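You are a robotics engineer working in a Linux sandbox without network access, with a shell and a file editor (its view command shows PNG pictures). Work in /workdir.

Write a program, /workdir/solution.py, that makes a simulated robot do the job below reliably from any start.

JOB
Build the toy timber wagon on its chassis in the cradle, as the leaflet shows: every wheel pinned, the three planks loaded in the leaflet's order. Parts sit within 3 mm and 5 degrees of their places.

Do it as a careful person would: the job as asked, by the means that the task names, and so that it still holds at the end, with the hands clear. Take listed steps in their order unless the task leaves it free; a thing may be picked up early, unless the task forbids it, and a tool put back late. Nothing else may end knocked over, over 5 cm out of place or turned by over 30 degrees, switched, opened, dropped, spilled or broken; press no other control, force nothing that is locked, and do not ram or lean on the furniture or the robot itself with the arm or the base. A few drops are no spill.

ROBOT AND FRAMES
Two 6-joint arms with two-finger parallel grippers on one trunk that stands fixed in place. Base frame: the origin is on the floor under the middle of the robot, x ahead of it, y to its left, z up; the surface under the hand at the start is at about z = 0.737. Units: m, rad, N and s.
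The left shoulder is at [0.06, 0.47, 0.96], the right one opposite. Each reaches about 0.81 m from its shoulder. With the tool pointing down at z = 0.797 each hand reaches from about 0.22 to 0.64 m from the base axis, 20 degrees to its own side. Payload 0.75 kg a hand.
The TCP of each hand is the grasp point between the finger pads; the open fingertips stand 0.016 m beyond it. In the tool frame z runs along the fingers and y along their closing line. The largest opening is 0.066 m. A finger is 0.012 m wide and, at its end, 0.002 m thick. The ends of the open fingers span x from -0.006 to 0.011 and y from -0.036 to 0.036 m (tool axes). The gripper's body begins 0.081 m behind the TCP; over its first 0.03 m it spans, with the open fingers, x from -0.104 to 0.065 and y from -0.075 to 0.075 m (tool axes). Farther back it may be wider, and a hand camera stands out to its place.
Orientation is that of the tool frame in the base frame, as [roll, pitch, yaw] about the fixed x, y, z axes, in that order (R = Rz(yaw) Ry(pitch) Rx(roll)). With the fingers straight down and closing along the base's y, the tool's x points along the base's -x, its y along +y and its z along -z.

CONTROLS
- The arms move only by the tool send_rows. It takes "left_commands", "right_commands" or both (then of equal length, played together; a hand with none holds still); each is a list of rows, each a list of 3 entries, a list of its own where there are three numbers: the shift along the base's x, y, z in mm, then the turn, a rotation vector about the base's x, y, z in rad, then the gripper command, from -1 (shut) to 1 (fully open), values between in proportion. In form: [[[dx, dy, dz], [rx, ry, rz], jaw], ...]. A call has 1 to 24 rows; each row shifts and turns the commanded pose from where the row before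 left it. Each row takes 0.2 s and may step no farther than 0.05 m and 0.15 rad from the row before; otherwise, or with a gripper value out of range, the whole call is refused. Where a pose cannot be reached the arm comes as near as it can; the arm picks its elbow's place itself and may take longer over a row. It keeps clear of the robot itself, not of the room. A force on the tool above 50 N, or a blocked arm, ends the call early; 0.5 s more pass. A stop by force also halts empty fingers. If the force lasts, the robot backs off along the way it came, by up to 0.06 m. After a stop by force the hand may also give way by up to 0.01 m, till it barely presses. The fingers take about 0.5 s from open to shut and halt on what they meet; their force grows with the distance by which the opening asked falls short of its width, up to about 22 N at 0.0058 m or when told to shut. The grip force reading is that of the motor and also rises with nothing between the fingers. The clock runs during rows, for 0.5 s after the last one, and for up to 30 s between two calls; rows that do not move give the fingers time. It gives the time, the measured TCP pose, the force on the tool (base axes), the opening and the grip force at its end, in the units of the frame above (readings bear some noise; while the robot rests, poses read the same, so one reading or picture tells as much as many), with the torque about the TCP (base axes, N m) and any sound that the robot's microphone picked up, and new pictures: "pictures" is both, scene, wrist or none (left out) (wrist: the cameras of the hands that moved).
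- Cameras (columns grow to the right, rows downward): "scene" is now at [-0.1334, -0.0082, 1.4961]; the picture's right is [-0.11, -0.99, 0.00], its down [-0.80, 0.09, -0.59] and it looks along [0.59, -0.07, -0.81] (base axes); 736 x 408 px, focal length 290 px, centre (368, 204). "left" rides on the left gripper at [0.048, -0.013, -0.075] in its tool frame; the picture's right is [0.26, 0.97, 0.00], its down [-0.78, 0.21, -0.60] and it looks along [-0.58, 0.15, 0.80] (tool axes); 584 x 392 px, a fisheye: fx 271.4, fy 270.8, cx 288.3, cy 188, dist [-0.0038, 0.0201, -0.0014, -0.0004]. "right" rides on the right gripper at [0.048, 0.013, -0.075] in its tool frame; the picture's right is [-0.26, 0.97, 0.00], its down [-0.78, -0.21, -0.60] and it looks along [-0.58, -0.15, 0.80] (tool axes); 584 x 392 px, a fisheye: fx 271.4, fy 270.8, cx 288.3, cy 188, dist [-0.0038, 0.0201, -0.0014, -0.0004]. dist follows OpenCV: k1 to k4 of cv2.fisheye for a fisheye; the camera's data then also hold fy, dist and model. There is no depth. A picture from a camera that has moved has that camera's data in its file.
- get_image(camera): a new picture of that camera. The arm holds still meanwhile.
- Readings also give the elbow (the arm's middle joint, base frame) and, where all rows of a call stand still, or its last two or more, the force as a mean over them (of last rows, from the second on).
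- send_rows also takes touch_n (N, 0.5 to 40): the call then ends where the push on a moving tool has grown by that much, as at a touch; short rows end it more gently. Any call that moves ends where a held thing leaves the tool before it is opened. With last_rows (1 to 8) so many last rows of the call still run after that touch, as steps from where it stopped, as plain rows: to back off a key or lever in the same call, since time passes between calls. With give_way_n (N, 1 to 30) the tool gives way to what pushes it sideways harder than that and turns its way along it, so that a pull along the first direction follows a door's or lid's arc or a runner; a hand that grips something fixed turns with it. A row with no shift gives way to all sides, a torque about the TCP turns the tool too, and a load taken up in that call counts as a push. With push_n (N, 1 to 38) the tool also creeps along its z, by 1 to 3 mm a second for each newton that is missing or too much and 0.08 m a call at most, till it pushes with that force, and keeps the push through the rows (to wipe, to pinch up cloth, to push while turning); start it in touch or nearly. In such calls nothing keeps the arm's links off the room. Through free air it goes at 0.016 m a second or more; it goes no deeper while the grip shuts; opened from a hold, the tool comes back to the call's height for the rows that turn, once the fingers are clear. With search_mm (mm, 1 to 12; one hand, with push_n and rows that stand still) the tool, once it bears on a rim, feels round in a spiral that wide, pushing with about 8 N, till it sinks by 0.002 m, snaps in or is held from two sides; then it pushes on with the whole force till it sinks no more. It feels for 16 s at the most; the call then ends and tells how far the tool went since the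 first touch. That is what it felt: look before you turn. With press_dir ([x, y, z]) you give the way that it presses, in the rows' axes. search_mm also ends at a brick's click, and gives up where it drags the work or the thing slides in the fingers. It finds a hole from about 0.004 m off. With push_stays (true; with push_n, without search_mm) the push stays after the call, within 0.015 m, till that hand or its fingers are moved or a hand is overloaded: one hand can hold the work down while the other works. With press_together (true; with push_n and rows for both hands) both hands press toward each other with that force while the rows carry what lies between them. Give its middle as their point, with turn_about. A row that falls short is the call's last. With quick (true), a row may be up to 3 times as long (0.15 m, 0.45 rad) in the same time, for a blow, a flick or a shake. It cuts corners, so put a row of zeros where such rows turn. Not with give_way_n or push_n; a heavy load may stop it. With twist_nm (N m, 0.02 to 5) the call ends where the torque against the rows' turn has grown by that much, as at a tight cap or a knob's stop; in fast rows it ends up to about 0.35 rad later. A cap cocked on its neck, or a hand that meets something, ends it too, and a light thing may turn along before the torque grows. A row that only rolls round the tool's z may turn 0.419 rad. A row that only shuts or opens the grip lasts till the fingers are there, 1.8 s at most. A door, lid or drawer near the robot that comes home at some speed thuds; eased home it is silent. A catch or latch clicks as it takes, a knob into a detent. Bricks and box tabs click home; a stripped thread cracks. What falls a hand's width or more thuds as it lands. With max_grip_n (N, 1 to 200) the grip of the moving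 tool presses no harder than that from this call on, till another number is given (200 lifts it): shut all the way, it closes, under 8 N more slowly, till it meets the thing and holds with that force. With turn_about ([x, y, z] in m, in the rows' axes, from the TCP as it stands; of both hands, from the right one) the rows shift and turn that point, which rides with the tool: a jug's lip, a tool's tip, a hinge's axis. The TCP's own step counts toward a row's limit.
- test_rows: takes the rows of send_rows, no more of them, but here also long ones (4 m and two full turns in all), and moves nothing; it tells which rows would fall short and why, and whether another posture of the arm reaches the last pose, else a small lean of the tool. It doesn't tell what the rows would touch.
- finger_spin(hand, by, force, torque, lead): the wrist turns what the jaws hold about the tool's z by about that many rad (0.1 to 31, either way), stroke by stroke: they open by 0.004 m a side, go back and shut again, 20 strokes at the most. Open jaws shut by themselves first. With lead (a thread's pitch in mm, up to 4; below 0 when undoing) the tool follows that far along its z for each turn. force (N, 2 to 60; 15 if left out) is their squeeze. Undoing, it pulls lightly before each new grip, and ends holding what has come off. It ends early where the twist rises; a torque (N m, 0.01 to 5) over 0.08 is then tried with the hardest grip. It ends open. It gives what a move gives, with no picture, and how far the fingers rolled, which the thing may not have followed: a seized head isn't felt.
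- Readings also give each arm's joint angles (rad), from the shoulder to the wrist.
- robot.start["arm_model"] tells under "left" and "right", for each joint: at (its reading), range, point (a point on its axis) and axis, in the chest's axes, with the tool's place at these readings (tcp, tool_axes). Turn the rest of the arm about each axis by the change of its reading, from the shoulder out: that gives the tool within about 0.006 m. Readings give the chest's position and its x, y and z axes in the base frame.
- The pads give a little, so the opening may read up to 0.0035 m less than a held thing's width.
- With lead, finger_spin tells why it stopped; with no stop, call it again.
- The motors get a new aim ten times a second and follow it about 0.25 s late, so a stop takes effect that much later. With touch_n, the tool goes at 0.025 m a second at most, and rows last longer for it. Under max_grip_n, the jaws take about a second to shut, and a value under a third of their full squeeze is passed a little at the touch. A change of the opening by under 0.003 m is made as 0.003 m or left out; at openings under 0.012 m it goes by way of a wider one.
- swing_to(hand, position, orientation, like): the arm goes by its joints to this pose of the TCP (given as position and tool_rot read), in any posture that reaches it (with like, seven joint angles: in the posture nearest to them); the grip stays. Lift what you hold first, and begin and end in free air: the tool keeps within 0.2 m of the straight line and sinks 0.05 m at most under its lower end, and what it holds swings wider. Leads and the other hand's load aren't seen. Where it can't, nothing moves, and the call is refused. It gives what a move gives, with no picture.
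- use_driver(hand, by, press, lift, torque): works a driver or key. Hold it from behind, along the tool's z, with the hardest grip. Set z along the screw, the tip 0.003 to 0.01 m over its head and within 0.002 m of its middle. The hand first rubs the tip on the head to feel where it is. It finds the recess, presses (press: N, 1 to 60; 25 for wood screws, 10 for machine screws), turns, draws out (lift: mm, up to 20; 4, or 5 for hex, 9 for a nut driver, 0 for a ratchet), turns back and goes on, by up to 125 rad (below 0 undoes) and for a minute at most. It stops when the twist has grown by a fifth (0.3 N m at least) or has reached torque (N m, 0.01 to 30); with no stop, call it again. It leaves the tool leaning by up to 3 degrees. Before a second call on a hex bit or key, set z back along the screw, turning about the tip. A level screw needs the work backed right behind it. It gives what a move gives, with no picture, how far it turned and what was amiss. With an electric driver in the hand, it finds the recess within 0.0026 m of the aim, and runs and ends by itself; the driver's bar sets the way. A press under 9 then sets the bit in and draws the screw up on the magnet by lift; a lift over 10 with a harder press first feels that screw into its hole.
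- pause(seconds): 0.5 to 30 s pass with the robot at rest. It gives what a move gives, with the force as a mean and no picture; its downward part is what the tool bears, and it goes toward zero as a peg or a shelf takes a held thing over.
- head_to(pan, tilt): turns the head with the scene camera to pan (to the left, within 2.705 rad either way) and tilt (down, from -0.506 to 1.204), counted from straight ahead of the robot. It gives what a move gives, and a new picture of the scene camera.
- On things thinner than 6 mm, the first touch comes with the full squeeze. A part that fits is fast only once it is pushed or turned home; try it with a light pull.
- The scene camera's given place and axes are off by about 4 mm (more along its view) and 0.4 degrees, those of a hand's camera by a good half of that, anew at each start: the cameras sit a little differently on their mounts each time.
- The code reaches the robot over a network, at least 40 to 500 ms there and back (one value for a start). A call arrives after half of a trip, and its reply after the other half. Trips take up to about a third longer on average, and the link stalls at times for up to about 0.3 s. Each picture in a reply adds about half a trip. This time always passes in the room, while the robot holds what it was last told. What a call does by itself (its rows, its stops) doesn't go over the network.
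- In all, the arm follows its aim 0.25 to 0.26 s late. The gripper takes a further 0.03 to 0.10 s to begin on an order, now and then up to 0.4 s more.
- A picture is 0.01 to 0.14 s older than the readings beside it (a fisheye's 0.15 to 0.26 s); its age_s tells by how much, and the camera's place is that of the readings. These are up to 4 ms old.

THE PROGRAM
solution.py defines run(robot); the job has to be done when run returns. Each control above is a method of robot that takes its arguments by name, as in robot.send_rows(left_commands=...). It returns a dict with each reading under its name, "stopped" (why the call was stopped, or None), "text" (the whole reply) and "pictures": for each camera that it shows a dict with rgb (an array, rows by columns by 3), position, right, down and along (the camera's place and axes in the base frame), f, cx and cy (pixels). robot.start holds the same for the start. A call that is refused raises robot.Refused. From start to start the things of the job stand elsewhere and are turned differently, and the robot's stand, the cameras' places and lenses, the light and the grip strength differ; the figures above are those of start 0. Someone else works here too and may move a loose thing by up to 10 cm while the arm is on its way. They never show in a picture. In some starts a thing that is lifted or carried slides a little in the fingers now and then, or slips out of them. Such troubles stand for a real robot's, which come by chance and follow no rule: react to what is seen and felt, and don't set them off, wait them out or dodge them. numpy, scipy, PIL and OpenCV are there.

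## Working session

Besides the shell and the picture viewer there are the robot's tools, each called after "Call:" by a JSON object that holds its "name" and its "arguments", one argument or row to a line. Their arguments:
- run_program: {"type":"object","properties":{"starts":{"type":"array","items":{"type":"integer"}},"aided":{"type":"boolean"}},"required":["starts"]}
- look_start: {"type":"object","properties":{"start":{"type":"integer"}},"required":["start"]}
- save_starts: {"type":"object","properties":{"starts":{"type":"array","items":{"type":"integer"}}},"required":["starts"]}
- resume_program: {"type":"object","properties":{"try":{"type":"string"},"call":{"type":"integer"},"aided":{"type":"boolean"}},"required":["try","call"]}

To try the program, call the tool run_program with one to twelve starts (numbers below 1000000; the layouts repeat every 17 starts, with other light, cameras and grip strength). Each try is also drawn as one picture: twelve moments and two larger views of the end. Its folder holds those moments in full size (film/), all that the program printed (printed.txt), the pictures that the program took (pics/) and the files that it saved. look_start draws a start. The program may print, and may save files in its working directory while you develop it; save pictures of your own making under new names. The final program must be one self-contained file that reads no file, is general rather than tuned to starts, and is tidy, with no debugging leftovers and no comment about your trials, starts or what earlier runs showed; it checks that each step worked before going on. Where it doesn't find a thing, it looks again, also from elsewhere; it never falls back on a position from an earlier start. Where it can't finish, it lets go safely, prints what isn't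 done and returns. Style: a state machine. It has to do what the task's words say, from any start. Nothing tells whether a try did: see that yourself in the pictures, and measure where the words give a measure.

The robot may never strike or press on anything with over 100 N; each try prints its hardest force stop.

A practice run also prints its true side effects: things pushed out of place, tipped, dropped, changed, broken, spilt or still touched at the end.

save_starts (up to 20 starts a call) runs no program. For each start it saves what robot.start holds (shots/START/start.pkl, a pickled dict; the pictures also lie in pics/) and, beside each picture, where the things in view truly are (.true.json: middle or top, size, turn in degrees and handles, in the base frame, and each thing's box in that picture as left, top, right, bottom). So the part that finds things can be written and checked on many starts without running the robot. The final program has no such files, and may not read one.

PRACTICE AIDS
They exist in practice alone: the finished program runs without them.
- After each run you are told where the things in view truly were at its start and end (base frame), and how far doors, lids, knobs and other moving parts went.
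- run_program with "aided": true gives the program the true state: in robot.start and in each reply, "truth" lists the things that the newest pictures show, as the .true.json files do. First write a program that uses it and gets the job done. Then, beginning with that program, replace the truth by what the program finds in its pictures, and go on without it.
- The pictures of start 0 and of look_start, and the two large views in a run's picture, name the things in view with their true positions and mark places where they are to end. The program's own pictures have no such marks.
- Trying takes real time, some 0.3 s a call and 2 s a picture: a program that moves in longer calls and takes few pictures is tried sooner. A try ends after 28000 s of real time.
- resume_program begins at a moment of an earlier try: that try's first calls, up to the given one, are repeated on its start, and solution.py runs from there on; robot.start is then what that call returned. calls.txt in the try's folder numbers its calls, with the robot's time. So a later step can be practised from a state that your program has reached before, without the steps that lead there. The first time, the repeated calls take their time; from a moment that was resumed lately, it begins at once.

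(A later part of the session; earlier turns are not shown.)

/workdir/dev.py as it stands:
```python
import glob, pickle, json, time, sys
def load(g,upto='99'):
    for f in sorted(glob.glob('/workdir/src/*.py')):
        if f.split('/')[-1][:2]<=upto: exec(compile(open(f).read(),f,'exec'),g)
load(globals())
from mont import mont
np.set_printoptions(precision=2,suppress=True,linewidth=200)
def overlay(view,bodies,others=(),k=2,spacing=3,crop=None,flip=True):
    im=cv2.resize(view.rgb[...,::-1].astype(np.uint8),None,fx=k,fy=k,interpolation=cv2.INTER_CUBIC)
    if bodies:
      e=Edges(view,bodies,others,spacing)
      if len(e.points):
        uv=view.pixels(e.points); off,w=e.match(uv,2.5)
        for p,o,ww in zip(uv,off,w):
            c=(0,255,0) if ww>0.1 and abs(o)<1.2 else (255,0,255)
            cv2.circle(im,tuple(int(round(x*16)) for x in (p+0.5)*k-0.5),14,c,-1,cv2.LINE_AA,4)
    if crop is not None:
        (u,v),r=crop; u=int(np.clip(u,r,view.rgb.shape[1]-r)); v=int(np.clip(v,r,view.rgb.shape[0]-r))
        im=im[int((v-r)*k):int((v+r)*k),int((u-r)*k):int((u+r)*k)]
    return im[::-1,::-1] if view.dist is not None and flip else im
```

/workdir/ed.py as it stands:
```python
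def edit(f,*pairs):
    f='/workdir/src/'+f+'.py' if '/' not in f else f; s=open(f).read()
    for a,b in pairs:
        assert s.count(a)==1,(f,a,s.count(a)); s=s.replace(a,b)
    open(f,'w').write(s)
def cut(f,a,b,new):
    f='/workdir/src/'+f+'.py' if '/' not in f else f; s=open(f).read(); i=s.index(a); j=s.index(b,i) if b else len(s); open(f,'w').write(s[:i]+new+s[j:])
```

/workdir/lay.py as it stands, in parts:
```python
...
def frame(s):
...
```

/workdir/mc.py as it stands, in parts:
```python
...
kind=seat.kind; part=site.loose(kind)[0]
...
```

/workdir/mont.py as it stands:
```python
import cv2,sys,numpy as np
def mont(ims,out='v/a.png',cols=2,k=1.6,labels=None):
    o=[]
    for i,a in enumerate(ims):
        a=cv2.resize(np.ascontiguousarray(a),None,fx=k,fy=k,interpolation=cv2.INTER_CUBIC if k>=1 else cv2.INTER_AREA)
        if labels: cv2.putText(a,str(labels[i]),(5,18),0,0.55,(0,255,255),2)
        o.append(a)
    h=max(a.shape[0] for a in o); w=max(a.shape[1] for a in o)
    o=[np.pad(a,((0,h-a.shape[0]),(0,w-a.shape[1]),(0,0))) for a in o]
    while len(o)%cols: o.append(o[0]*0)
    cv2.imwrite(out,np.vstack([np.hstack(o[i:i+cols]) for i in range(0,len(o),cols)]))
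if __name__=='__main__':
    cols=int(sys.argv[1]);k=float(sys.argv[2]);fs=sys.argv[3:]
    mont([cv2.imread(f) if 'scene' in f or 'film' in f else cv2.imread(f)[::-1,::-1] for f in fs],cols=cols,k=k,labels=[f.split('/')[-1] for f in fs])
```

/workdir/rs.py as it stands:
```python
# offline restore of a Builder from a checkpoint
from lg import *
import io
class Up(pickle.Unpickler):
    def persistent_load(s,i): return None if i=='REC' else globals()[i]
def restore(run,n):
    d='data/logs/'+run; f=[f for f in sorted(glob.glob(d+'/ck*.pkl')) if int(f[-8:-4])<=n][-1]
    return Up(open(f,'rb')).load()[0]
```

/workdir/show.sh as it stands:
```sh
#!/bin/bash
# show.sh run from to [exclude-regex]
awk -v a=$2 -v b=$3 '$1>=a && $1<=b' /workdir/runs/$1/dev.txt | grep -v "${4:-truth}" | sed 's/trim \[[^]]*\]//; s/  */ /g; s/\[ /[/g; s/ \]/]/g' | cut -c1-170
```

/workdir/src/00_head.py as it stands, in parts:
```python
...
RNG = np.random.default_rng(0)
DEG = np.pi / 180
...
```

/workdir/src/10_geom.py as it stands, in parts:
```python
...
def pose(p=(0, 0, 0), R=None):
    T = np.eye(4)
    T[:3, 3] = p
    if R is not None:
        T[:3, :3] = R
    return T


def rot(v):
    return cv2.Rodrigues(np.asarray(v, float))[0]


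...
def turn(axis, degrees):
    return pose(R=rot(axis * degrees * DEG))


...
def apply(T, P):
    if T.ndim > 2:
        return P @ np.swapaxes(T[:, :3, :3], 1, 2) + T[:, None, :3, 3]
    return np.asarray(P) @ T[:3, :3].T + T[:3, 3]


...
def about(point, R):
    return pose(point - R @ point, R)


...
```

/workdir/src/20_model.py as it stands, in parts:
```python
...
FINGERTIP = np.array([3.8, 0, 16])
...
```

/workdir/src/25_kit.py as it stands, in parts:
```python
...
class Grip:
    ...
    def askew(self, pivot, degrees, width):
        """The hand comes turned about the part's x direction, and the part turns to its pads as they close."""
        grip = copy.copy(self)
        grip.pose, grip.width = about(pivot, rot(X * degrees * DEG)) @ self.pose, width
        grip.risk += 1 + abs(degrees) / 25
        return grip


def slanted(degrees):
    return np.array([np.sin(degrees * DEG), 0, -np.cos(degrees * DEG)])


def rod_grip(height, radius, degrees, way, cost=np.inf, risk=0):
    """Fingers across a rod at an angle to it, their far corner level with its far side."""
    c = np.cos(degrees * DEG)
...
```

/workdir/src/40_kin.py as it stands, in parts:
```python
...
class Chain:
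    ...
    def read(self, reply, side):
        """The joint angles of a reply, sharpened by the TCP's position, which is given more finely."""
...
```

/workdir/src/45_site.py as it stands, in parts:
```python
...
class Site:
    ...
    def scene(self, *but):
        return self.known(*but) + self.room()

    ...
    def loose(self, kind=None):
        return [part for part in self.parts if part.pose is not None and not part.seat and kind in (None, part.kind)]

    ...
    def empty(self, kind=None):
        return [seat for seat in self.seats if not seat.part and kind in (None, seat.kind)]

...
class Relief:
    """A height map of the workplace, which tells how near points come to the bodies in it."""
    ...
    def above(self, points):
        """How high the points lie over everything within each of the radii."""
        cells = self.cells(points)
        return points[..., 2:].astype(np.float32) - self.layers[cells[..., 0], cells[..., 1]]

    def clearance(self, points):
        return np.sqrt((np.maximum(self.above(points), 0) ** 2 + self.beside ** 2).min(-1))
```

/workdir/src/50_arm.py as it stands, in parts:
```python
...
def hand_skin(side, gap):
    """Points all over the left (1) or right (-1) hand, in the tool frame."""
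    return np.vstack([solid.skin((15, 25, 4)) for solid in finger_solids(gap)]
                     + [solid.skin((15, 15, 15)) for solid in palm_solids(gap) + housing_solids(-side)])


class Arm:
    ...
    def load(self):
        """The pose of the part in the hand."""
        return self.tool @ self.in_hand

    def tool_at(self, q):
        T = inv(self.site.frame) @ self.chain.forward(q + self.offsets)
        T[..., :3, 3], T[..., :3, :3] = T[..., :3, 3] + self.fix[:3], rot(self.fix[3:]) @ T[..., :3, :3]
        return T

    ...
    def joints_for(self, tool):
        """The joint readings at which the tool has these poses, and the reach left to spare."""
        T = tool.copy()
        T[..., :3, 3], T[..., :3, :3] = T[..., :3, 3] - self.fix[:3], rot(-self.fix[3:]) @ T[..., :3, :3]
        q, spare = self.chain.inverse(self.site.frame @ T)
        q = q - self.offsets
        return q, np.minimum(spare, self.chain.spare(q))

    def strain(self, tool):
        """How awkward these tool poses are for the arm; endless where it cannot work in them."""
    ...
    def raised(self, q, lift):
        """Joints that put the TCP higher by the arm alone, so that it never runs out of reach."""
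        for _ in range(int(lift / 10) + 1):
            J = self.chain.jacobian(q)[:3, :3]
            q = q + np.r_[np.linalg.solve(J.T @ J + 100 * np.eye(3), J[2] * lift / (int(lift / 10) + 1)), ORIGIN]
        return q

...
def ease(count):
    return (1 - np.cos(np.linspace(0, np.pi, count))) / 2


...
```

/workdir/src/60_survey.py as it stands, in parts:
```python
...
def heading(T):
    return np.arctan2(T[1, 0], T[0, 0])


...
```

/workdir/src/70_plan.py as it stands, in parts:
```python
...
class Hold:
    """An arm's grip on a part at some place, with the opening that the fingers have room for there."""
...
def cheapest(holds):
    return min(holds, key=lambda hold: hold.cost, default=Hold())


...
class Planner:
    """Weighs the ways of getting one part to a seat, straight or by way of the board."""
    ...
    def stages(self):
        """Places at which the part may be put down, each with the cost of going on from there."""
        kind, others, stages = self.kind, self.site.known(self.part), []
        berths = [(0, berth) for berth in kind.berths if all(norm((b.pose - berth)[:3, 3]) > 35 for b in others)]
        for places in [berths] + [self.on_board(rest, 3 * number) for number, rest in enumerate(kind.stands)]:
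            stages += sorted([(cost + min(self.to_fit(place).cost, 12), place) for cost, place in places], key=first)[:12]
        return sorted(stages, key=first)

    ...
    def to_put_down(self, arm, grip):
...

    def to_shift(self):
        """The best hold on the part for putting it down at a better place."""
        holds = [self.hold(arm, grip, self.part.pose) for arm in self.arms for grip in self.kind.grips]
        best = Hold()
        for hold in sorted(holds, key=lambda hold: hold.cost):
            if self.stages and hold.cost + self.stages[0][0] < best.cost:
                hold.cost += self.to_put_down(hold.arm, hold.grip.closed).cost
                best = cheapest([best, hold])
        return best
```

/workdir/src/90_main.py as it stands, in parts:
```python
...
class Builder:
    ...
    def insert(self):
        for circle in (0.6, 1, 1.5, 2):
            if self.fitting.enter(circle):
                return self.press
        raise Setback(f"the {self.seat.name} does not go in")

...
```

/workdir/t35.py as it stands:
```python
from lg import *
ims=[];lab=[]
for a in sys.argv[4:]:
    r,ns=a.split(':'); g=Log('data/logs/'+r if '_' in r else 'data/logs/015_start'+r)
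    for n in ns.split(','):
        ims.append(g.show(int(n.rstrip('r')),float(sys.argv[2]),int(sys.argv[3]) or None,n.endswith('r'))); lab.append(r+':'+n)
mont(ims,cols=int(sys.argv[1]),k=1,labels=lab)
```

```bash
cd /workdir && ./show.sh 015_start28 72 80 " mv " | cut -c1-120;  ./show.sh 015_start28 512 520 " mv " | cut -c1-120; cat t30.py; python3 t35.py 3 1.1 0 28:74,76,78,514,516,518
```

```text
74 look_at [60. -195. 0.] 0.88/618
74 ident bolster 1 0.58 [141. -195.7 9.6] tilt 0 true-seen [-5.1 1.7 1.4] tilt 0
76 look_at [141. -195.7 9.6] 0.87/176
78 look_at [141. -195.7 9.6] 0.96/166
514 look_at [60. -195. 0.] 0.91/704
514 ident bolster 1 0.68 [142. -195.6 9.9] tilt 0 true-seen [-5.4 0.4 1.1] tilt 0
516 look_at [142. -195.6 9.9] 0.84/130
518 look_at [142. -195.6 9.9] 0.82/28
from lg import *
ims=[]
for a in sys.argv[1:]:
    r,k,n=a.split(':'); g=Log('data/logs/'+r if not r.startswith('r') else r[1:])
    l,v,site,held=g.get(int(n)); kind=site.parts[int(k)].kind
    st=Stain(v,site.scene(*site.loose(kind)),kind)
    ims+= [v.rgb[::-1,::-1,::-1].astype(np.uint8), cv2.cvtColor(np.uint8(st.like*200+st.telling*55)[::-1,::-1],cv2.COLOR_GRAY2BGR)]
mont(ims,cols=4,k=0.66)
```

View /workdir/v/a.png

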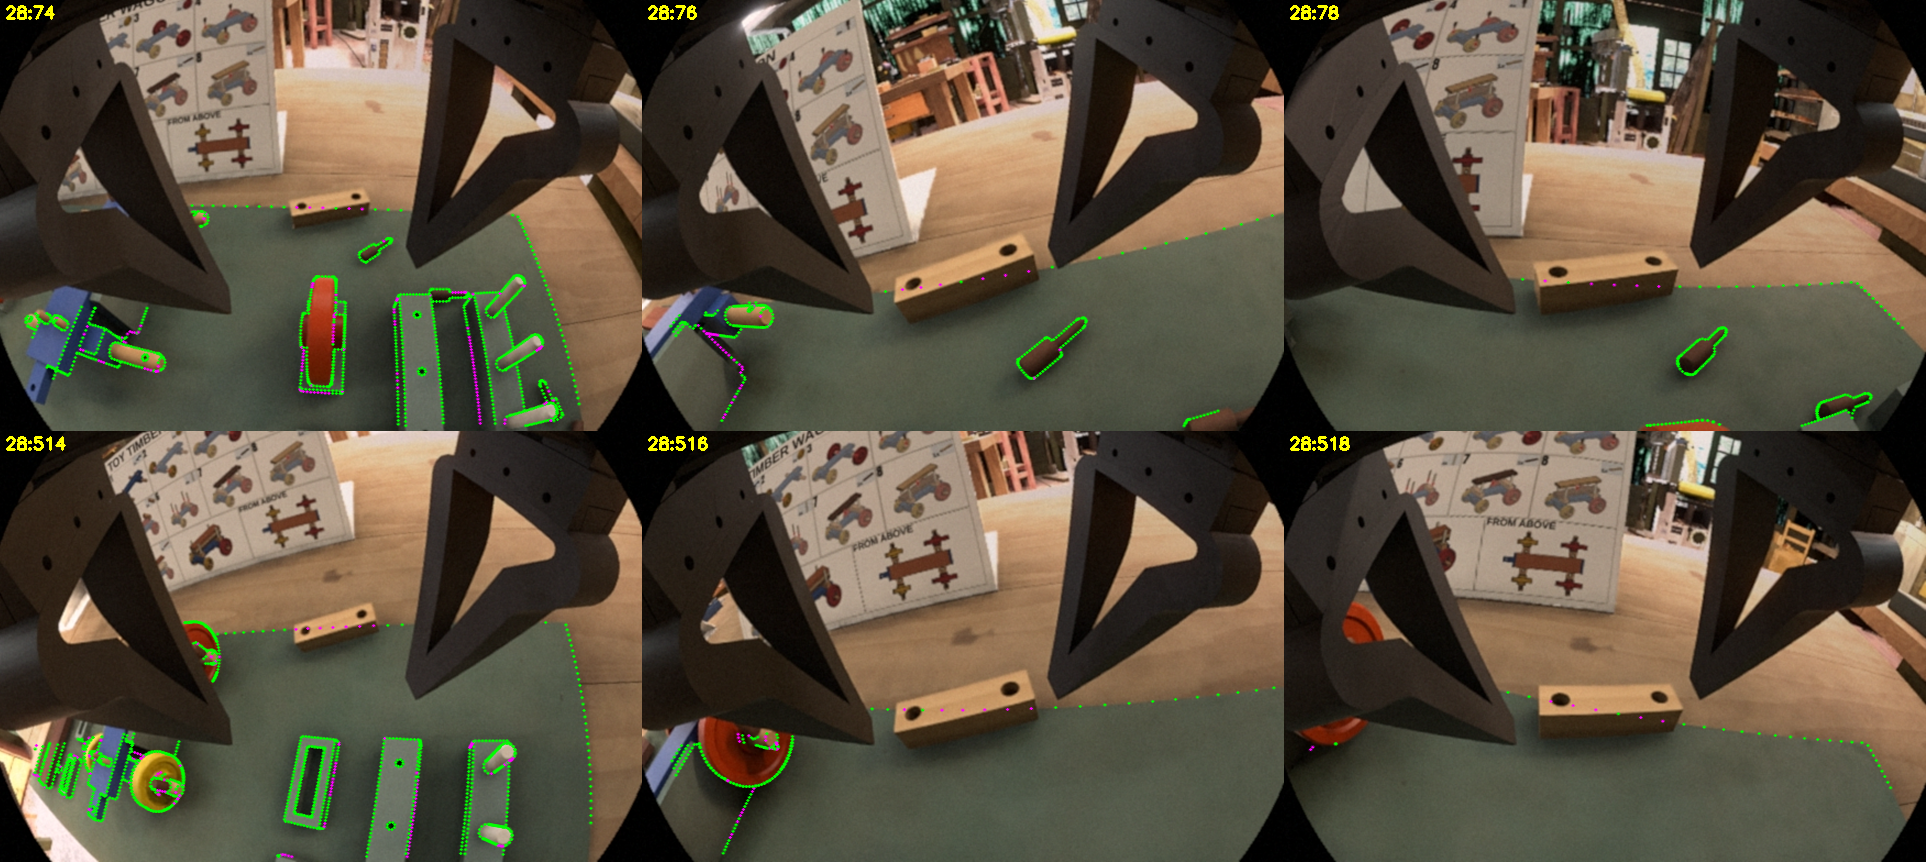

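```bash
cd /workdir && cat mc.py; cat > t37.py <<'E'
from rs import *
B=restore('015_start30',282); site=B.site
p=site.loose(site.parts[-1].kind)[0]; print(p.pose[:3,3]/site.scale,p.pose[:3,2], site.frame[:3,3],heading(site.frame)/DEG)
P=Planner(site,B.arms,p,site.empty(p.kind)); k=p.kind
for arm in B.arms:
  R=[]
  for i,g in enumerate(k.grips):
    places=p.pose@k.turns; tools=places@g.pose; tools=tools[tools[:,2,2]<-.2]
    if not len(tools): continue
    st=arm.strain(tools); pts=hand_skin(arm.sign,round(g.width+5)); behind=FINGERTIP[2]-pts[:,2]
    room=P.relief.clearance(apply(tools,pts)+np.outer(np.maximum(3.5-behind/8,0),Z))/(1.5+.045*behind)
    j=np.argmax(room.min(1)-1e3*(st==np.inf)-1e-3*(room<.3).sum(1)); R.append((room[j].min()-1e-3*(room[j]<.3).sum(),i,st[j],tools[j,:3,2],pts[room[j].argmin()],apply(tools[j],pts[room[j].argmin()])))
  for r in sorted([r for r in R if r[2]<np.inf],key=first,reverse=True)[:5]: print(arm.side,*r)
E
python3 t37.py; grep -n "ident linchpin 2" runs/015_start30/dev.txt | cut -c1-100
```

```text
# Monte-Carlo: can a randomly lying part be picked at all?  mc.py kind n [layout]
from t13 import *
name,N=sys.argv[1],int(sys.argv[2]); lay=int(sys.argv[3]) if len(sys.argv)>3 else 13
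b=build(lay); site=b.site; site.frame=working_place(site); rng=np.random.default_rng(3)
for seat in site.seats:
    if name in seat.kind.name: break
    p=site.loose(seat.kind)[0]; p.pose=site.home(seat); p.seat=seat; seat.part=p
kind=seat.kind; part=site.loose(kind)[0]
for p in site.loose():
    if not p.kind.berths and p is not part: p.pose=None
if os.environ.get('NS'):
    for p in site.parts[9:13]: p.pose=None
P=Planner(site,b.arms,part,[seat]); flat=Relief(site.scene(part),1,(0,)); bad=[]; ok=[]; t0=time.time()
ys=(-327,-225) if os.environ.get('CH') else (-430,-60) if 'pin' in name else (-430,430)
while len(bad)+len(ok)<N:
    r=rng.choice(len(kind.rests)) if name in('bolster',) else {'wheel':2}.get(name.split()[-1],0)
    if name=='bolster' and r==1: continue
    T=pose((rng.uniform(*((-130,35) if os.environ.get('CH') else (-180,150)))*site.scale,rng.uniform(*ys)*site.scale,0))@turn(Z,rng.uniform(0,360))@kind.rests[r]
    pts=apply(T,np.vstack([kind.hull*f for f in (1,.7,.4)]))
    if flat.above(pts).min()<-0.6 or (pts[:,2]-flat.above(pts)[:,0]).max()>1: continue
    if 'pin' in name and P.relief.above(pts)[:,-1].min()>-1: continue
    part.pose=T; h=P.to_fit(T); f=h.cost<6
    if not f: h=cheapest([h,P.to_shift()])
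    (ok if h.cost<np.inf else bad).append((T,h.cost,r,f))
print(name,'bad %d of %d'%(len(bad),N),'direct',sum(o[3] for o in ok),'cost pct',np.percentile([o[1] for o in ok],(50,75,90,97)),'%.0fs'%(time.time()-t0))
im=cv2.cvtColor(np.uint8(np.clip(flat.layers[...,0]*2+60,0,255)),cv2.COLOR_GRAY2BGR); k=1.5; im=cv2.resize(im,None,fx=k,fy=k)
for L in (ok,bad):
    for T,c,r,f in L:
        col=(0,0,255) if c==np.inf else (0,255,0) if c<5 else (0,255,255) if c<10 else (255,0,255)
        cv2.polylines(im,[cv2.convexHull(np.int32((apply(T,kind.hull)[:,:2]-flat.CORNER)[:,::-1]*k))],True,col,1)
cv2.imwrite('v/%s.png'%(sys.argv[4] if len(sys.argv)>4 else 'a'),im[int(310*k):int(700*k),int(200*k):int(1120*k)][::-1,::-1])
pickle.dump([x[0] for x in bad],open('data/bad.pkl','wb'))
if os.environ.get('WHY'):
  for T0,_,r,_ in bad[:int(os.environ['WHY'])]:
    R=[]; print(T0[:3,3],T0[:3,2],'rest',r)
    for arm in b.arms:
      for i,g in enumerate(kind.grips):
        T=T0@kind.turns@g.pose; T=T[T[:,2,2]<-0.2]
        if not len(T): continue
        st=arm.strain(T)
        for play in (5,):
            pts=hand_skin(arm.sign,round(g.width+play)); behind=16-pts[:,2]
            room=(P.relief.clearance(apply(T,pts)+np.outer(np.maximum(3.5-behind/8,0),Z))/(1.5+.045*behind))
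            j=np.argmax(room.min(1)-(np.minimum(st,50))/20); R.append((room.min(1)[j]-min(st[j],50)/20,arm.side[0],i,play,room.min(1)[j],st[j],pts[room[j].argmin()],T[j,:3,2]))
    for r in sorted(R,key=first,reverse=True)[:2]: print('   %s g%d play %d room %.2f strain %.1f'%r[1:6],r[6],r[7])
[   0.46 -296.19    5.69] [-0.99 -0.11  0.  ] [435.98  34.47 756.39] 5.031047127261291
right 0.11604761904761907 23 0.07058778487609332 [-0.04  0.34 -0.94] [ 29.    37.75 -44.  ] [ -21.94 -342.73   48.2 ]
right 0.10015711252653925 33 0.05544377701020726 [-0.04  0.34 -0.94] [-25.   -38.25 -55.33] [ -30.1  -339.84   61.65]
right -0.004 24 0.0393194501253556 [-0.04  0.34 -0.94] [-19.91 -44.85 -37.82] [ -29.4  -340.05   42.91]
right -0.009000000000000001 31 0.07248073606804409 [-0.06  0.5  -0.87] [-1.2 22.5 16. ] [ -11.67 -286.42    5.85]
right -0.009000000000000001 116 0.07217986971132366 [-0.14  0.27 -0.95] [ 11.72 -16.34   1.65] [   3.67 -285.05   21.87]
52:50    ident linchpin 2 0.91 [  47.6 -115.5    5.7] tilt 90 true-seen [2.8 3.6 0.9] tilt 90
57:54    ident linchpin 2 0.91 [-149.1 -374.2    5.5] tilt 90 true-seen [2.8 2.7 1.1] tilt 90
63:60    ident linchpin 2 0.89 [-162.     7.3    5.5] tilt 90 true-seen [2.4 2.3 1.1] tilt 90
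69:66    ident linchpin 2 0.88 [   0.7 -298.6    5.6] tilt 89 true-seen [2.1 3.7 1. ] tilt 90
578:467    ident linchpin 2 0.49 [-134.4  142.3   29.2] tilt 25 true-seen [101.4  28.3  23.4] tilt 4
708:588    ident linchpin 2 0.42 [-108.9 -436.5   -8. ] tilt 90 true-seen [120.1 156.4  14.6] tilt 9
847:727    ident linchpin 2 0.75 [ 8.8 36.9  5.3] tilt 89 true-seen [2.5 3.  1.3] tilt 90
1016:886    ident linchpin 2 0.81 [110.   42.6   5.6] tilt 90 true-seen [2.5 3.  1. ] tilt 90
```

```bash
cd /workdir && (CH=1 python3 mc.py pin 60 13 m1 & CH=1 NS=1 python3 mc.py pin 60 13 m2; wait) && python3 mont.py 1 1 v/m1.png v/m2.png
```

```text
pin bad 0 of 60 direct 15 cost pct [3.452 4.49  5.375 6.556] 30s
pin bad 0 of 60 direct 15 cost pct [3.673 4.915 5.802 6.859] 30s
```

View /workdir/v/a.png

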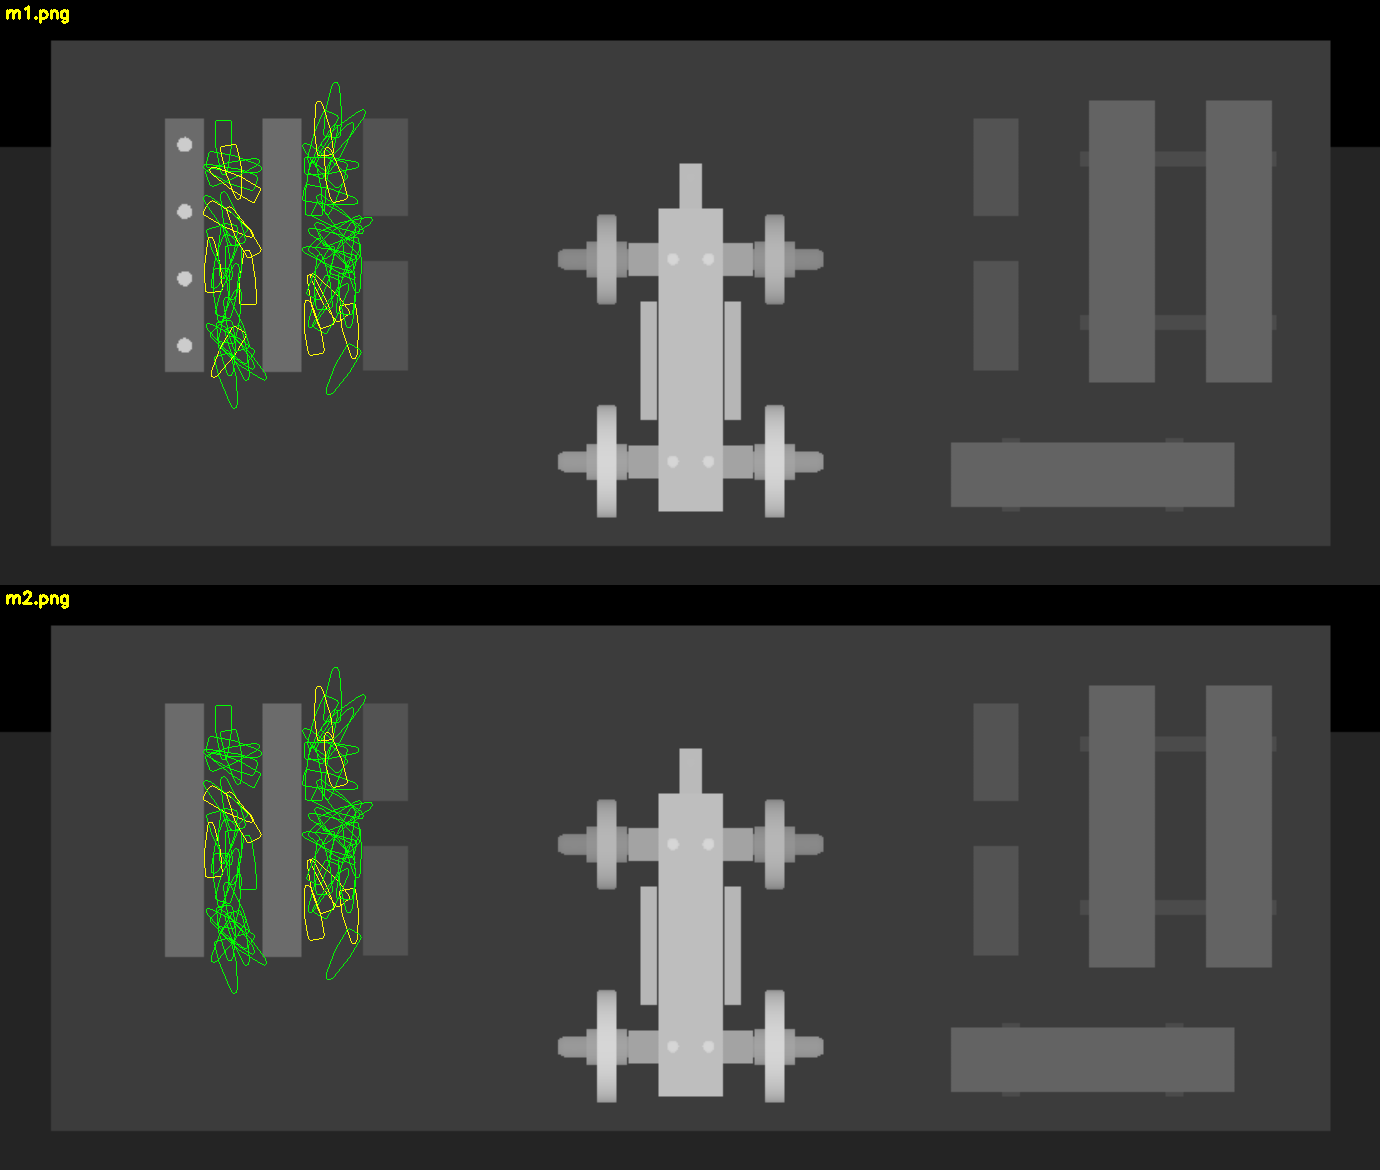

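```bash
cd /workdir && python3 - <<'E'
s=open('mc.py').read()
s=s.replace("    if 'pin' in name and P.relief","""    if os.environ.get('ROLL'):
        if os.environ.get('CH'): T[:3,:3]=(turn(Z,rng.normal(0,12)+180*rng.integers(2))@kind.rests[r])[:3,:3]
        H=np.vstack([kind.hull*f for f in (1,.7,.4)]); step=pose(np.cross(Z,T[:3,2])*rng.choice((1,-1)))
        if flat.above(apply(T,H)).min()<-0.6: continue
        for i in range(100):
            if flat.above(apply(step@T,H)).min()<-0.6: break
            T=step@T
        pts=apply(T,H)
        if i==99: continue
    if 'pin' in name and P.relief""")
open('mc.py','w').write(s)
E
(ROLL=1 CH=1 python3 mc.py pin 80 13 m1 & ROLL=1 CH=1 NS=1 python3 mc.py pin 80 13 m2; wait; ROLL=1 python3 mc.py pin 120 13 m3) && python3 mont.py 1 0.8 v/m1.png v/m2.png v/m3.png
```

```text
pin bad 10 of 80 direct 6 cost pct [4.817 6.173 7.872 8.801] 51s
pin bad 20 of 80 direct 6 cost pct [4.808 6.067 7.872 8.945] 51s
pin bad 3 of 120 direct 34 cost pct [2.869 3.959 5.404 7.131] 49s
```

View /workdir/v/a.png

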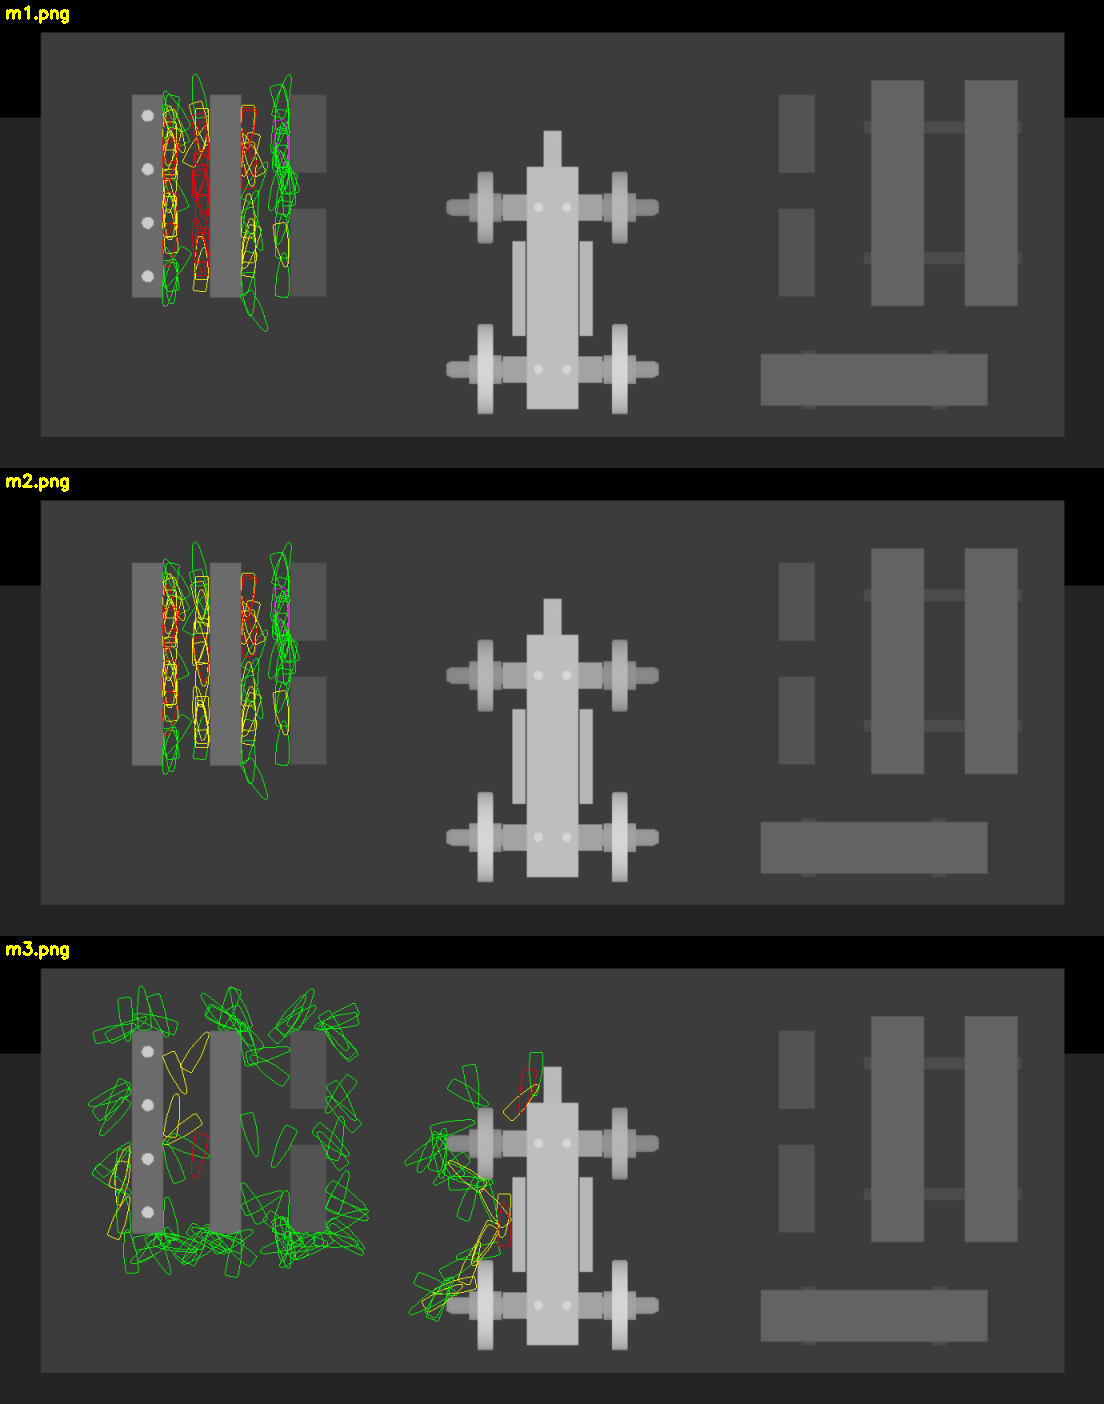

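```bash
cd /workdir && cp -r src old/src015 && python3 - <<'E'
from ed import *
edit('25_kit',('''        grip.risk += 1 + abs(degrees) / 25
        return grip
''','''        grip.risk += 1 + abs(degrees) / 25
        return grip

    def varied(self):
        """Nearly the same grip, which may fit where this one just does not."""
        grip, shift = copy.copy(self), pose(RNG.uniform(-1.5, 1.5, 3) * (1, 1, 0.5) - Z)
        grip.pose = self.pose @ shift @ about(FINGERTIP, rot(RNG.uniform(-8, 8, 3) * (0.4, 1, 1) * DEG))
        grip.risk += 1
        return grip
'''))
cut('70_plan','    def to_shift(self):',None,'''    def to_shift(self):
        """The best hold on the part for putting it down at a better place."""
        grips, best = self.kind.grips, Hold()
        for _ in range(10):
            holds = [self.hold(arm, grip, self.part.pose) for arm in self.arms for grip in grips]
            for hold in sorted(holds, key=lambda hold: hold.cost):
                if self.stages and hold.cost + self.stages[0][0] < best.cost:
                    hold.cost += self.to_put_down(hold.arm, hold.grip.closed).cost
                    best = cheapest([best, hold])
            if best.cost < np.inf:
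                break
            grips = [grip.varied() for grip in self.kind.grips]
        return best
''')
E
cat >> t37.py <<'E'
for i in range(5):
  h=P.to_shift(); print(h.cost,h.arm and (h.opening,(h.place@h.grip.pose)[:3,2],k.grips.index(h.grip.closed)))
E
(ROLL=1 CH=1 python3 mc.py pin 80 13 m1 & python3 t37.py | tail -5; wait)
```

```text
11.379730220162962 (np.float64(49.27397046576239), array([-0.03, -0.03, -1.  ]), 24)
11.595757948783668 (np.float64(49.27397046576239), array([ 0.04,  0.11, -0.99]), 24)
11.43201812561955 (np.float64(49.27397046576239), array([-0.01,  0.27, -0.96]), 24)
15.1767800931658 (np.float64(50.26777787578328), array([-0.08,  0.54, -0.84]), 23)
13.038259888136137 (np.float64(46.26777787578328), array([-0.03,  0.41, -0.91]), 22)
pin bad 0 of 80 direct 6 cost pct [ 5.52   7.901  9.189 10.517] 68s
```

```bash
cd /workdir && cat t32.py; python3 t32.py | tail -22 | cut -c1-170; ./show.sh 015_start21 38 50 | cut -c1-220
```

```text
from rs import *
b=restore('015_start21',44); arm=b.arms[0]; site=b.site
print('q at stop',arm.q,'tool base',arm.chain.forward(arm.q)[:3,3],'work',arm.tool[:3,3],arm.tool[:3,2]); print([x for x in arm.chain.links(arm.q)[1:]])
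g=Log('data/logs/015_start21'); print('from',g.by[42]['q'],g.by[42]['tool'][:3,3])
c,goal=viewpoint(arm,np.array([61.3,-156,5.4]),130+28,lean=-14); print(c,arm.joints_for(goal)[0],goal[:3,3],goal[:3,2])
print(arm.chain.low,arm.chain.high)
arm.q=g.by[42]['q']; P=[]; arm.follow=lambda path,*a:P.append(np.array(path)); arm.anchored=True; arm.travel(goal,alone=False)
for q in P[0]:
    T=arm.chain.forward(q); print(q,T[:3,3],T[:3,2])
[ 0.46 -0.61  2.31 -0.15  0.8   0.37] [ 333.79 -358.04 1044.55] [ 0.59  0.17 -0.79]
[ 0.44 -0.51  2.22 -0.09  0.83  0.28] [ 351.04 -346.38 1044.46] [ 0.54  0.18 -0.82]
[ 0.43 -0.42  2.14 -0.04  0.86  0.2 ] [ 368.11 -334.98 1044.14] [ 0.5   0.2  -0.85]
[ 0.41 -0.33  2.06  0.02  0.89  0.12] [ 384.61 -324.13 1043.67] [ 0.46  0.22 -0.86]
[ 0.4  -0.25  1.98  0.07  0.91  0.05] [ 400.15 -314.08 1043.16] [ 0.42  0.24 -0.88]
[ 0.39 -0.19  1.91  0.11  0.94 -0.02] [ 414.39 -305.07 1042.67] [ 0.39  0.26 -0.88]
[ 0.38 -0.13  1.85  0.16  0.96 -0.09] [ 426.98 -297.26 1042.25] [ 0.36  0.28 -0.89]
[ 0.37 -0.08  1.8   0.19  0.98 -0.14] [ 437.65 -290.78 1041.93] [ 0.34  0.3  -0.89]
[ 0.36 -0.05  1.76  0.22  1.   -0.18] [ 446.17 -285.7  1041.71] [ 0.33  0.32 -0.89]
[ 0.35 -0.02  1.73  0.24  1.01 -0.21] [ 452.38 -282.06 1041.58] [ 0.32  0.33 -0.89]
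[ 0.35 -0.    1.71  0.25  1.01 -0.23] [ 456.14 -279.87 1041.5 ] [ 0.31  0.34 -0.89]
[ 0.35  0.    1.71  0.26  1.02 -0.24] [ 457.41 -279.14 1041.48] [ 0.31  0.34 -0.89]
[ 0.35  0.04  1.72  0.26  1.02 -0.24] [ 457.67 -279.05 1018.96] [ 0.27  0.33 -0.91]
[ 0.35  0.09  1.73  0.26  1.02 -0.24] [ 457.92 -278.95  996.46] [ 0.22  0.31 -0.92]
[ 0.35  0.14  1.73  0.26  1.02 -0.24] [ 458.08 -278.9   973.95] [ 0.18  0.29 -0.94]
[ 0.35  0.19  1.73  0.26  1.02 -0.24] [ 458.33 -278.81  951.47] [ 0.13  0.28 -0.95]
[ 0.35  0.24  1.73  0.26  1.02 -0.24] [ 458.58 -278.72  929.01] [ 0.09  0.26 -0.96]
[ 0.35  0.3   1.72  0.26  1.02 -0.24] [ 458.83 -278.63  906.56] [ 0.04  0.24 -0.97]
[ 0.35  0.36  1.71  0.26  1.02 -0.24] [ 458.99 -278.57  884.1 ] [-0.    0.23 -0.97]
[ 0.35  0.42  1.69  0.26  1.02 -0.24] [ 459.24 -278.48  861.68] [-0.04  0.21 -0.98]
[ 0.35  0.48  1.67  0.26  1.02 -0.24] [ 459.48 -278.4   839.28] [-0.08  0.2  -0.98]
[ 0.35  0.54  1.65  0.26  1.02 -0.24] [ 459.65 -278.34  816.86] [-0.12  0.19 -0.98]
38 mv 27 miss [0.3 0.4 1.7] F [1.4 0.6 0.2]
39 mv 14 miss [0.5 0.1 0.3] F [0.3 -0.1 0.3]
40 look_at [-105.1 -391.5 5.1] 0.84/251
41 mv 20 miss [0.3 0.5 0.1] F [1.6 0.9 -0.8]
42 look_at [-105.1 -391.5 5.1] 0.88/252
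42 ident linchpin 2 0.92 [-105.3 -391.5 5.5] tilt 89 true-seen [-2.2 -1.7 -0.9] tilt 90
44 !! ['stopped in row 22 (right hand): the force on the tool passed its limit at 79 N (the readings are from after the stop); the commanded pose is now the measured one'
44 ## SETBACK stopped in row 22 (right hand): the force on the tool passed its limit at 79 N (the readings are from after the stop); the commanded pose is now the measure
44 == recover clock 135 cpu 32 board [0. 0. 0.]
44 == choose clock 135 cpu 32 board [0. 0. 0.]
44 == search clock 135 cpu 32 board [0. 0. 0.]
46 mv 31 miss [-6.4 -7.1 -3.] F [-1.6 -2.7 0.2]
48 look_at [0. 0. 0.] 0.92/905
48 ident bolster 1 0.84 [-170.5 20.1 9.8] tilt 0 true-seen [-1. -1.2 -1.3] tilt 0
49 mv 7 miss [-0.1 -0.5 0.3] F [0.3 0.2 0.6]
50 look_at [-170.5 20.1 9.8] 0.88/601
```

```bash
cd /workdir && python3 t32.py | head -19 | cut -c1-170; cat >> t32.py <<'E'
print('--'); pts=hand_skin(-1,66); relief=Relief(site.scene(),4,(16,)); arm.q=g.by[42]['q']; target=arm.joints_for(goal)[0]
way=arm.q+np.outer(ease(20),target-arm.q)
for lift in range(0,240,30):
    path=np.array([arm.raised(q,lift) for q in way]); W=apply(arm.tool_at(path),pts); a=relief.above(W)[...,0]; i=np.unravel_index(a.argmin(),a.shape); print(lift,a.min(),i[0],pts[i[1]],apply(site.frame,W[i]))
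print(g.by[42]['q'],g.by[40]['q'],arm.chain.shoulder,arm.chain.upper,arm.chain.fore,arm.chain.hand)
E
python3 t32.py | sed -n '/--/,$p'; python3 - <<'E'
import sys; sys.path.insert(0,'/workdir')
import os; os.chdir('/workdir')
from lg import *
for d in sorted(glob.glob('data/logs/015*')):
    try: L=pickle.load(open(d+'/log.pkl','rb'))
    except: continue
    Q=np.array([l['q'] for l in L]); print(d[-7:],Q.min(0),Q.max(0),L[14]['frame'][:3,3].round(),round(heading(L[14]['frame'])/DEG))
E
```

```text
q at stop [ 0.25  0.34  2.34  1.12  0.28 -1.09] tool base [ 387.88 -336.1   768.97] work [  -2.43 -254.21   26.33] [ 0.18  0.37 -0.91]
[array([ 212.67, -431.5 , 1222.04]), array([ 339.74, -399.54,  952.16]), array([ 387.88, -336.1 ,  768.97])]
from [ 0.55 -0.12  2.74 -0.5   0.61  0.89] [-138.7  -377.08   68.61]
0.0024212053998184935 [ 0.35  0.54  1.65  0.26  1.02 -0.24] [  50.63 -176.77   74.95] [-0.16  0.18 -0.97]
[-3.05 -1.82  0.03 -3.05 -1.83 -3.05] [3.05 1.22 3.11 3.05 2.2  3.05]
[ 0.55 -0.31  2.8  -0.5   0.61  0.89] [ 230.98 -428.39  834.84] [ 0.23 -0.18 -0.96]
[ 0.55 -0.53  2.86 -0.5   0.61  0.89] [ 230.61 -428.67  856.24] [ 0.35 -0.1  -0.93]
[ 0.55 -0.76  2.92 -0.5   0.61  0.89] [ 230.4  -428.88  877.53] [ 0.49 -0.02 -0.87]
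[ 0.55 -1.02  2.98 -0.5   0.61  0.89] [ 230.64 -428.88  899.15] [ 0.63  0.06 -0.78]
[ 0.55 -1.29  3.04 -0.5   0.61  0.89] [ 231.12 -428.84  920.57] [ 0.76  0.14 -0.64]
[ 0.55 -1.55  3.08 -0.5   0.61  0.89] [ 232.12 -428.69  942.33] [ 0.86  0.2  -0.47]
[ 0.55 -1.69  3.09 -0.5   0.61  0.89] [ 232.86 -428.72  964.58] [ 0.91  0.23 -0.35]
[ 0.55 -1.71  3.05 -0.5   0.61  0.89] [ 232.69 -428.84  987.25] [ 0.92  0.24 -0.3 ]
[ 0.55 -1.69  2.99 -0.5   0.61  0.89] [ 232.45 -428.94 1009.64] [ 0.93  0.25 -0.27]
[ 0.55 -1.66  2.93 -0.5   0.61  0.89] [ 232.3  -428.99 1032.04] [ 0.94  0.25 -0.24]
[ 0.55 -1.65  2.93 -0.49  0.61  0.88] [ 232.51 -428.51 1032.61] [ 0.94  0.25 -0.25]
[ 0.55 -1.6   2.9  -0.48  0.62  0.86] [ 234.6  -426.6  1034.06] [ 0.93  0.25 -0.28]
[ 0.54 -1.5   2.85 -0.46  0.63  0.83] [ 239.78 -422.77 1035.89] [ 0.91  0.24 -0.35]
[ 0.53 -1.37  2.79 -0.43  0.65  0.79] [ 247.79 -417.12 1037.83] [ 0.88  0.23 -0.42]
--
0 -23.099503 4 [-1.2 34.5 16. ] [ 254.91 -378.69  793.27]
30 7.7790985 3 [-1.2 33.  16. ] [ 247.74 -385.84  824.15]
60 -64.492355 0 [ 65.   3. -95.] [ 130.99 -423.4   928.51]
90 -79.11073 0 [ 65.   3. -69.] [ 136.95 -427.63  913.89]
120 -73.49962 0 [ 65.   3. -69.] [ 136.96 -427.82  919.5 ]
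150 -57.692673 0 [ 65.   3. -82.] [ 130.34 -428.27  935.31]
180 -36.213654 0 [ 65.   3. -82.] [ 132.46 -427.08  956.79]
210 -9.983536 0 [ 65.   3. -82.] [ 133.4  -426.49  983.02]
[ 0.55 -0.12  2.74 -0.5   0.61  0.89] [-0.15 -0.05  2.6   0.27  0.78 -0.45] [  60.  -469.9  959.8] [ 59.53   0.   300.01] 300.0062999338597 199.74827612234807
start10 [-1.28  0.11  0.83 -1.66  0.53 -2.34] [1.28 1.05 2.22 1.58 1.59 2.38] [538. -68. 745.] 3
start18 [-1.1  -0.38  0.61 -1.56  0.43 -2.46] [1.41 1.18 2.44 1.2  1.59 2.46] [541.   3. 761.] -11
start21 [-1.34 -0.17  0.75 -1.46  0.39 -2.36] [1.33 1.07 2.74 1.26 1.62 2.57] [457. -92. 744.] -14
start25 [-1.14  0.    0.8  -2.14  0.35 -2.63] [1.29 1.11 2.36 2.06 1.63 2.66] [560. -65. 751.] -10
start26 [-1.32  0.04  0.76 -2.12  0.48 -2.42] [1.22 0.99 2.31 1.57 1.58 2.75] [505.  69. 748.] 15
start28 [-1.34 -0.29  0.94 -1.88  0.38 -2.34] [1.24 1.04 2.48 2.04 1.62 1.87] [524. -38. 750.] 6
_start3 [-1.17 -0.01  0.85 -1.59  0.51 -2.16] [1.25 0.98 2.29 1.57 1.61 2.39] [559. -20. 755.] 0
start30 [-1.3  -0.36  0.89 -1.84  0.6  -2.15] [1.36 1.04 2.55 1.54 1.56 2.46] [515.  93. 756.] 5
start31 [-1.26  0.02  0.73 -1.59  0.52 -2.61] [1.26 1.07 2.36 1.79 1.62 2.6 ] [479. -48. 744.] -3
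_start7 [-1.19 -0.2   0.45 -1.79  0.48 -2.33] [1.29 1.09 2.48 1.28 1.59 2.11] [524.  96. 760.] 5
```

View /workdir/runs/015_start21/film.png

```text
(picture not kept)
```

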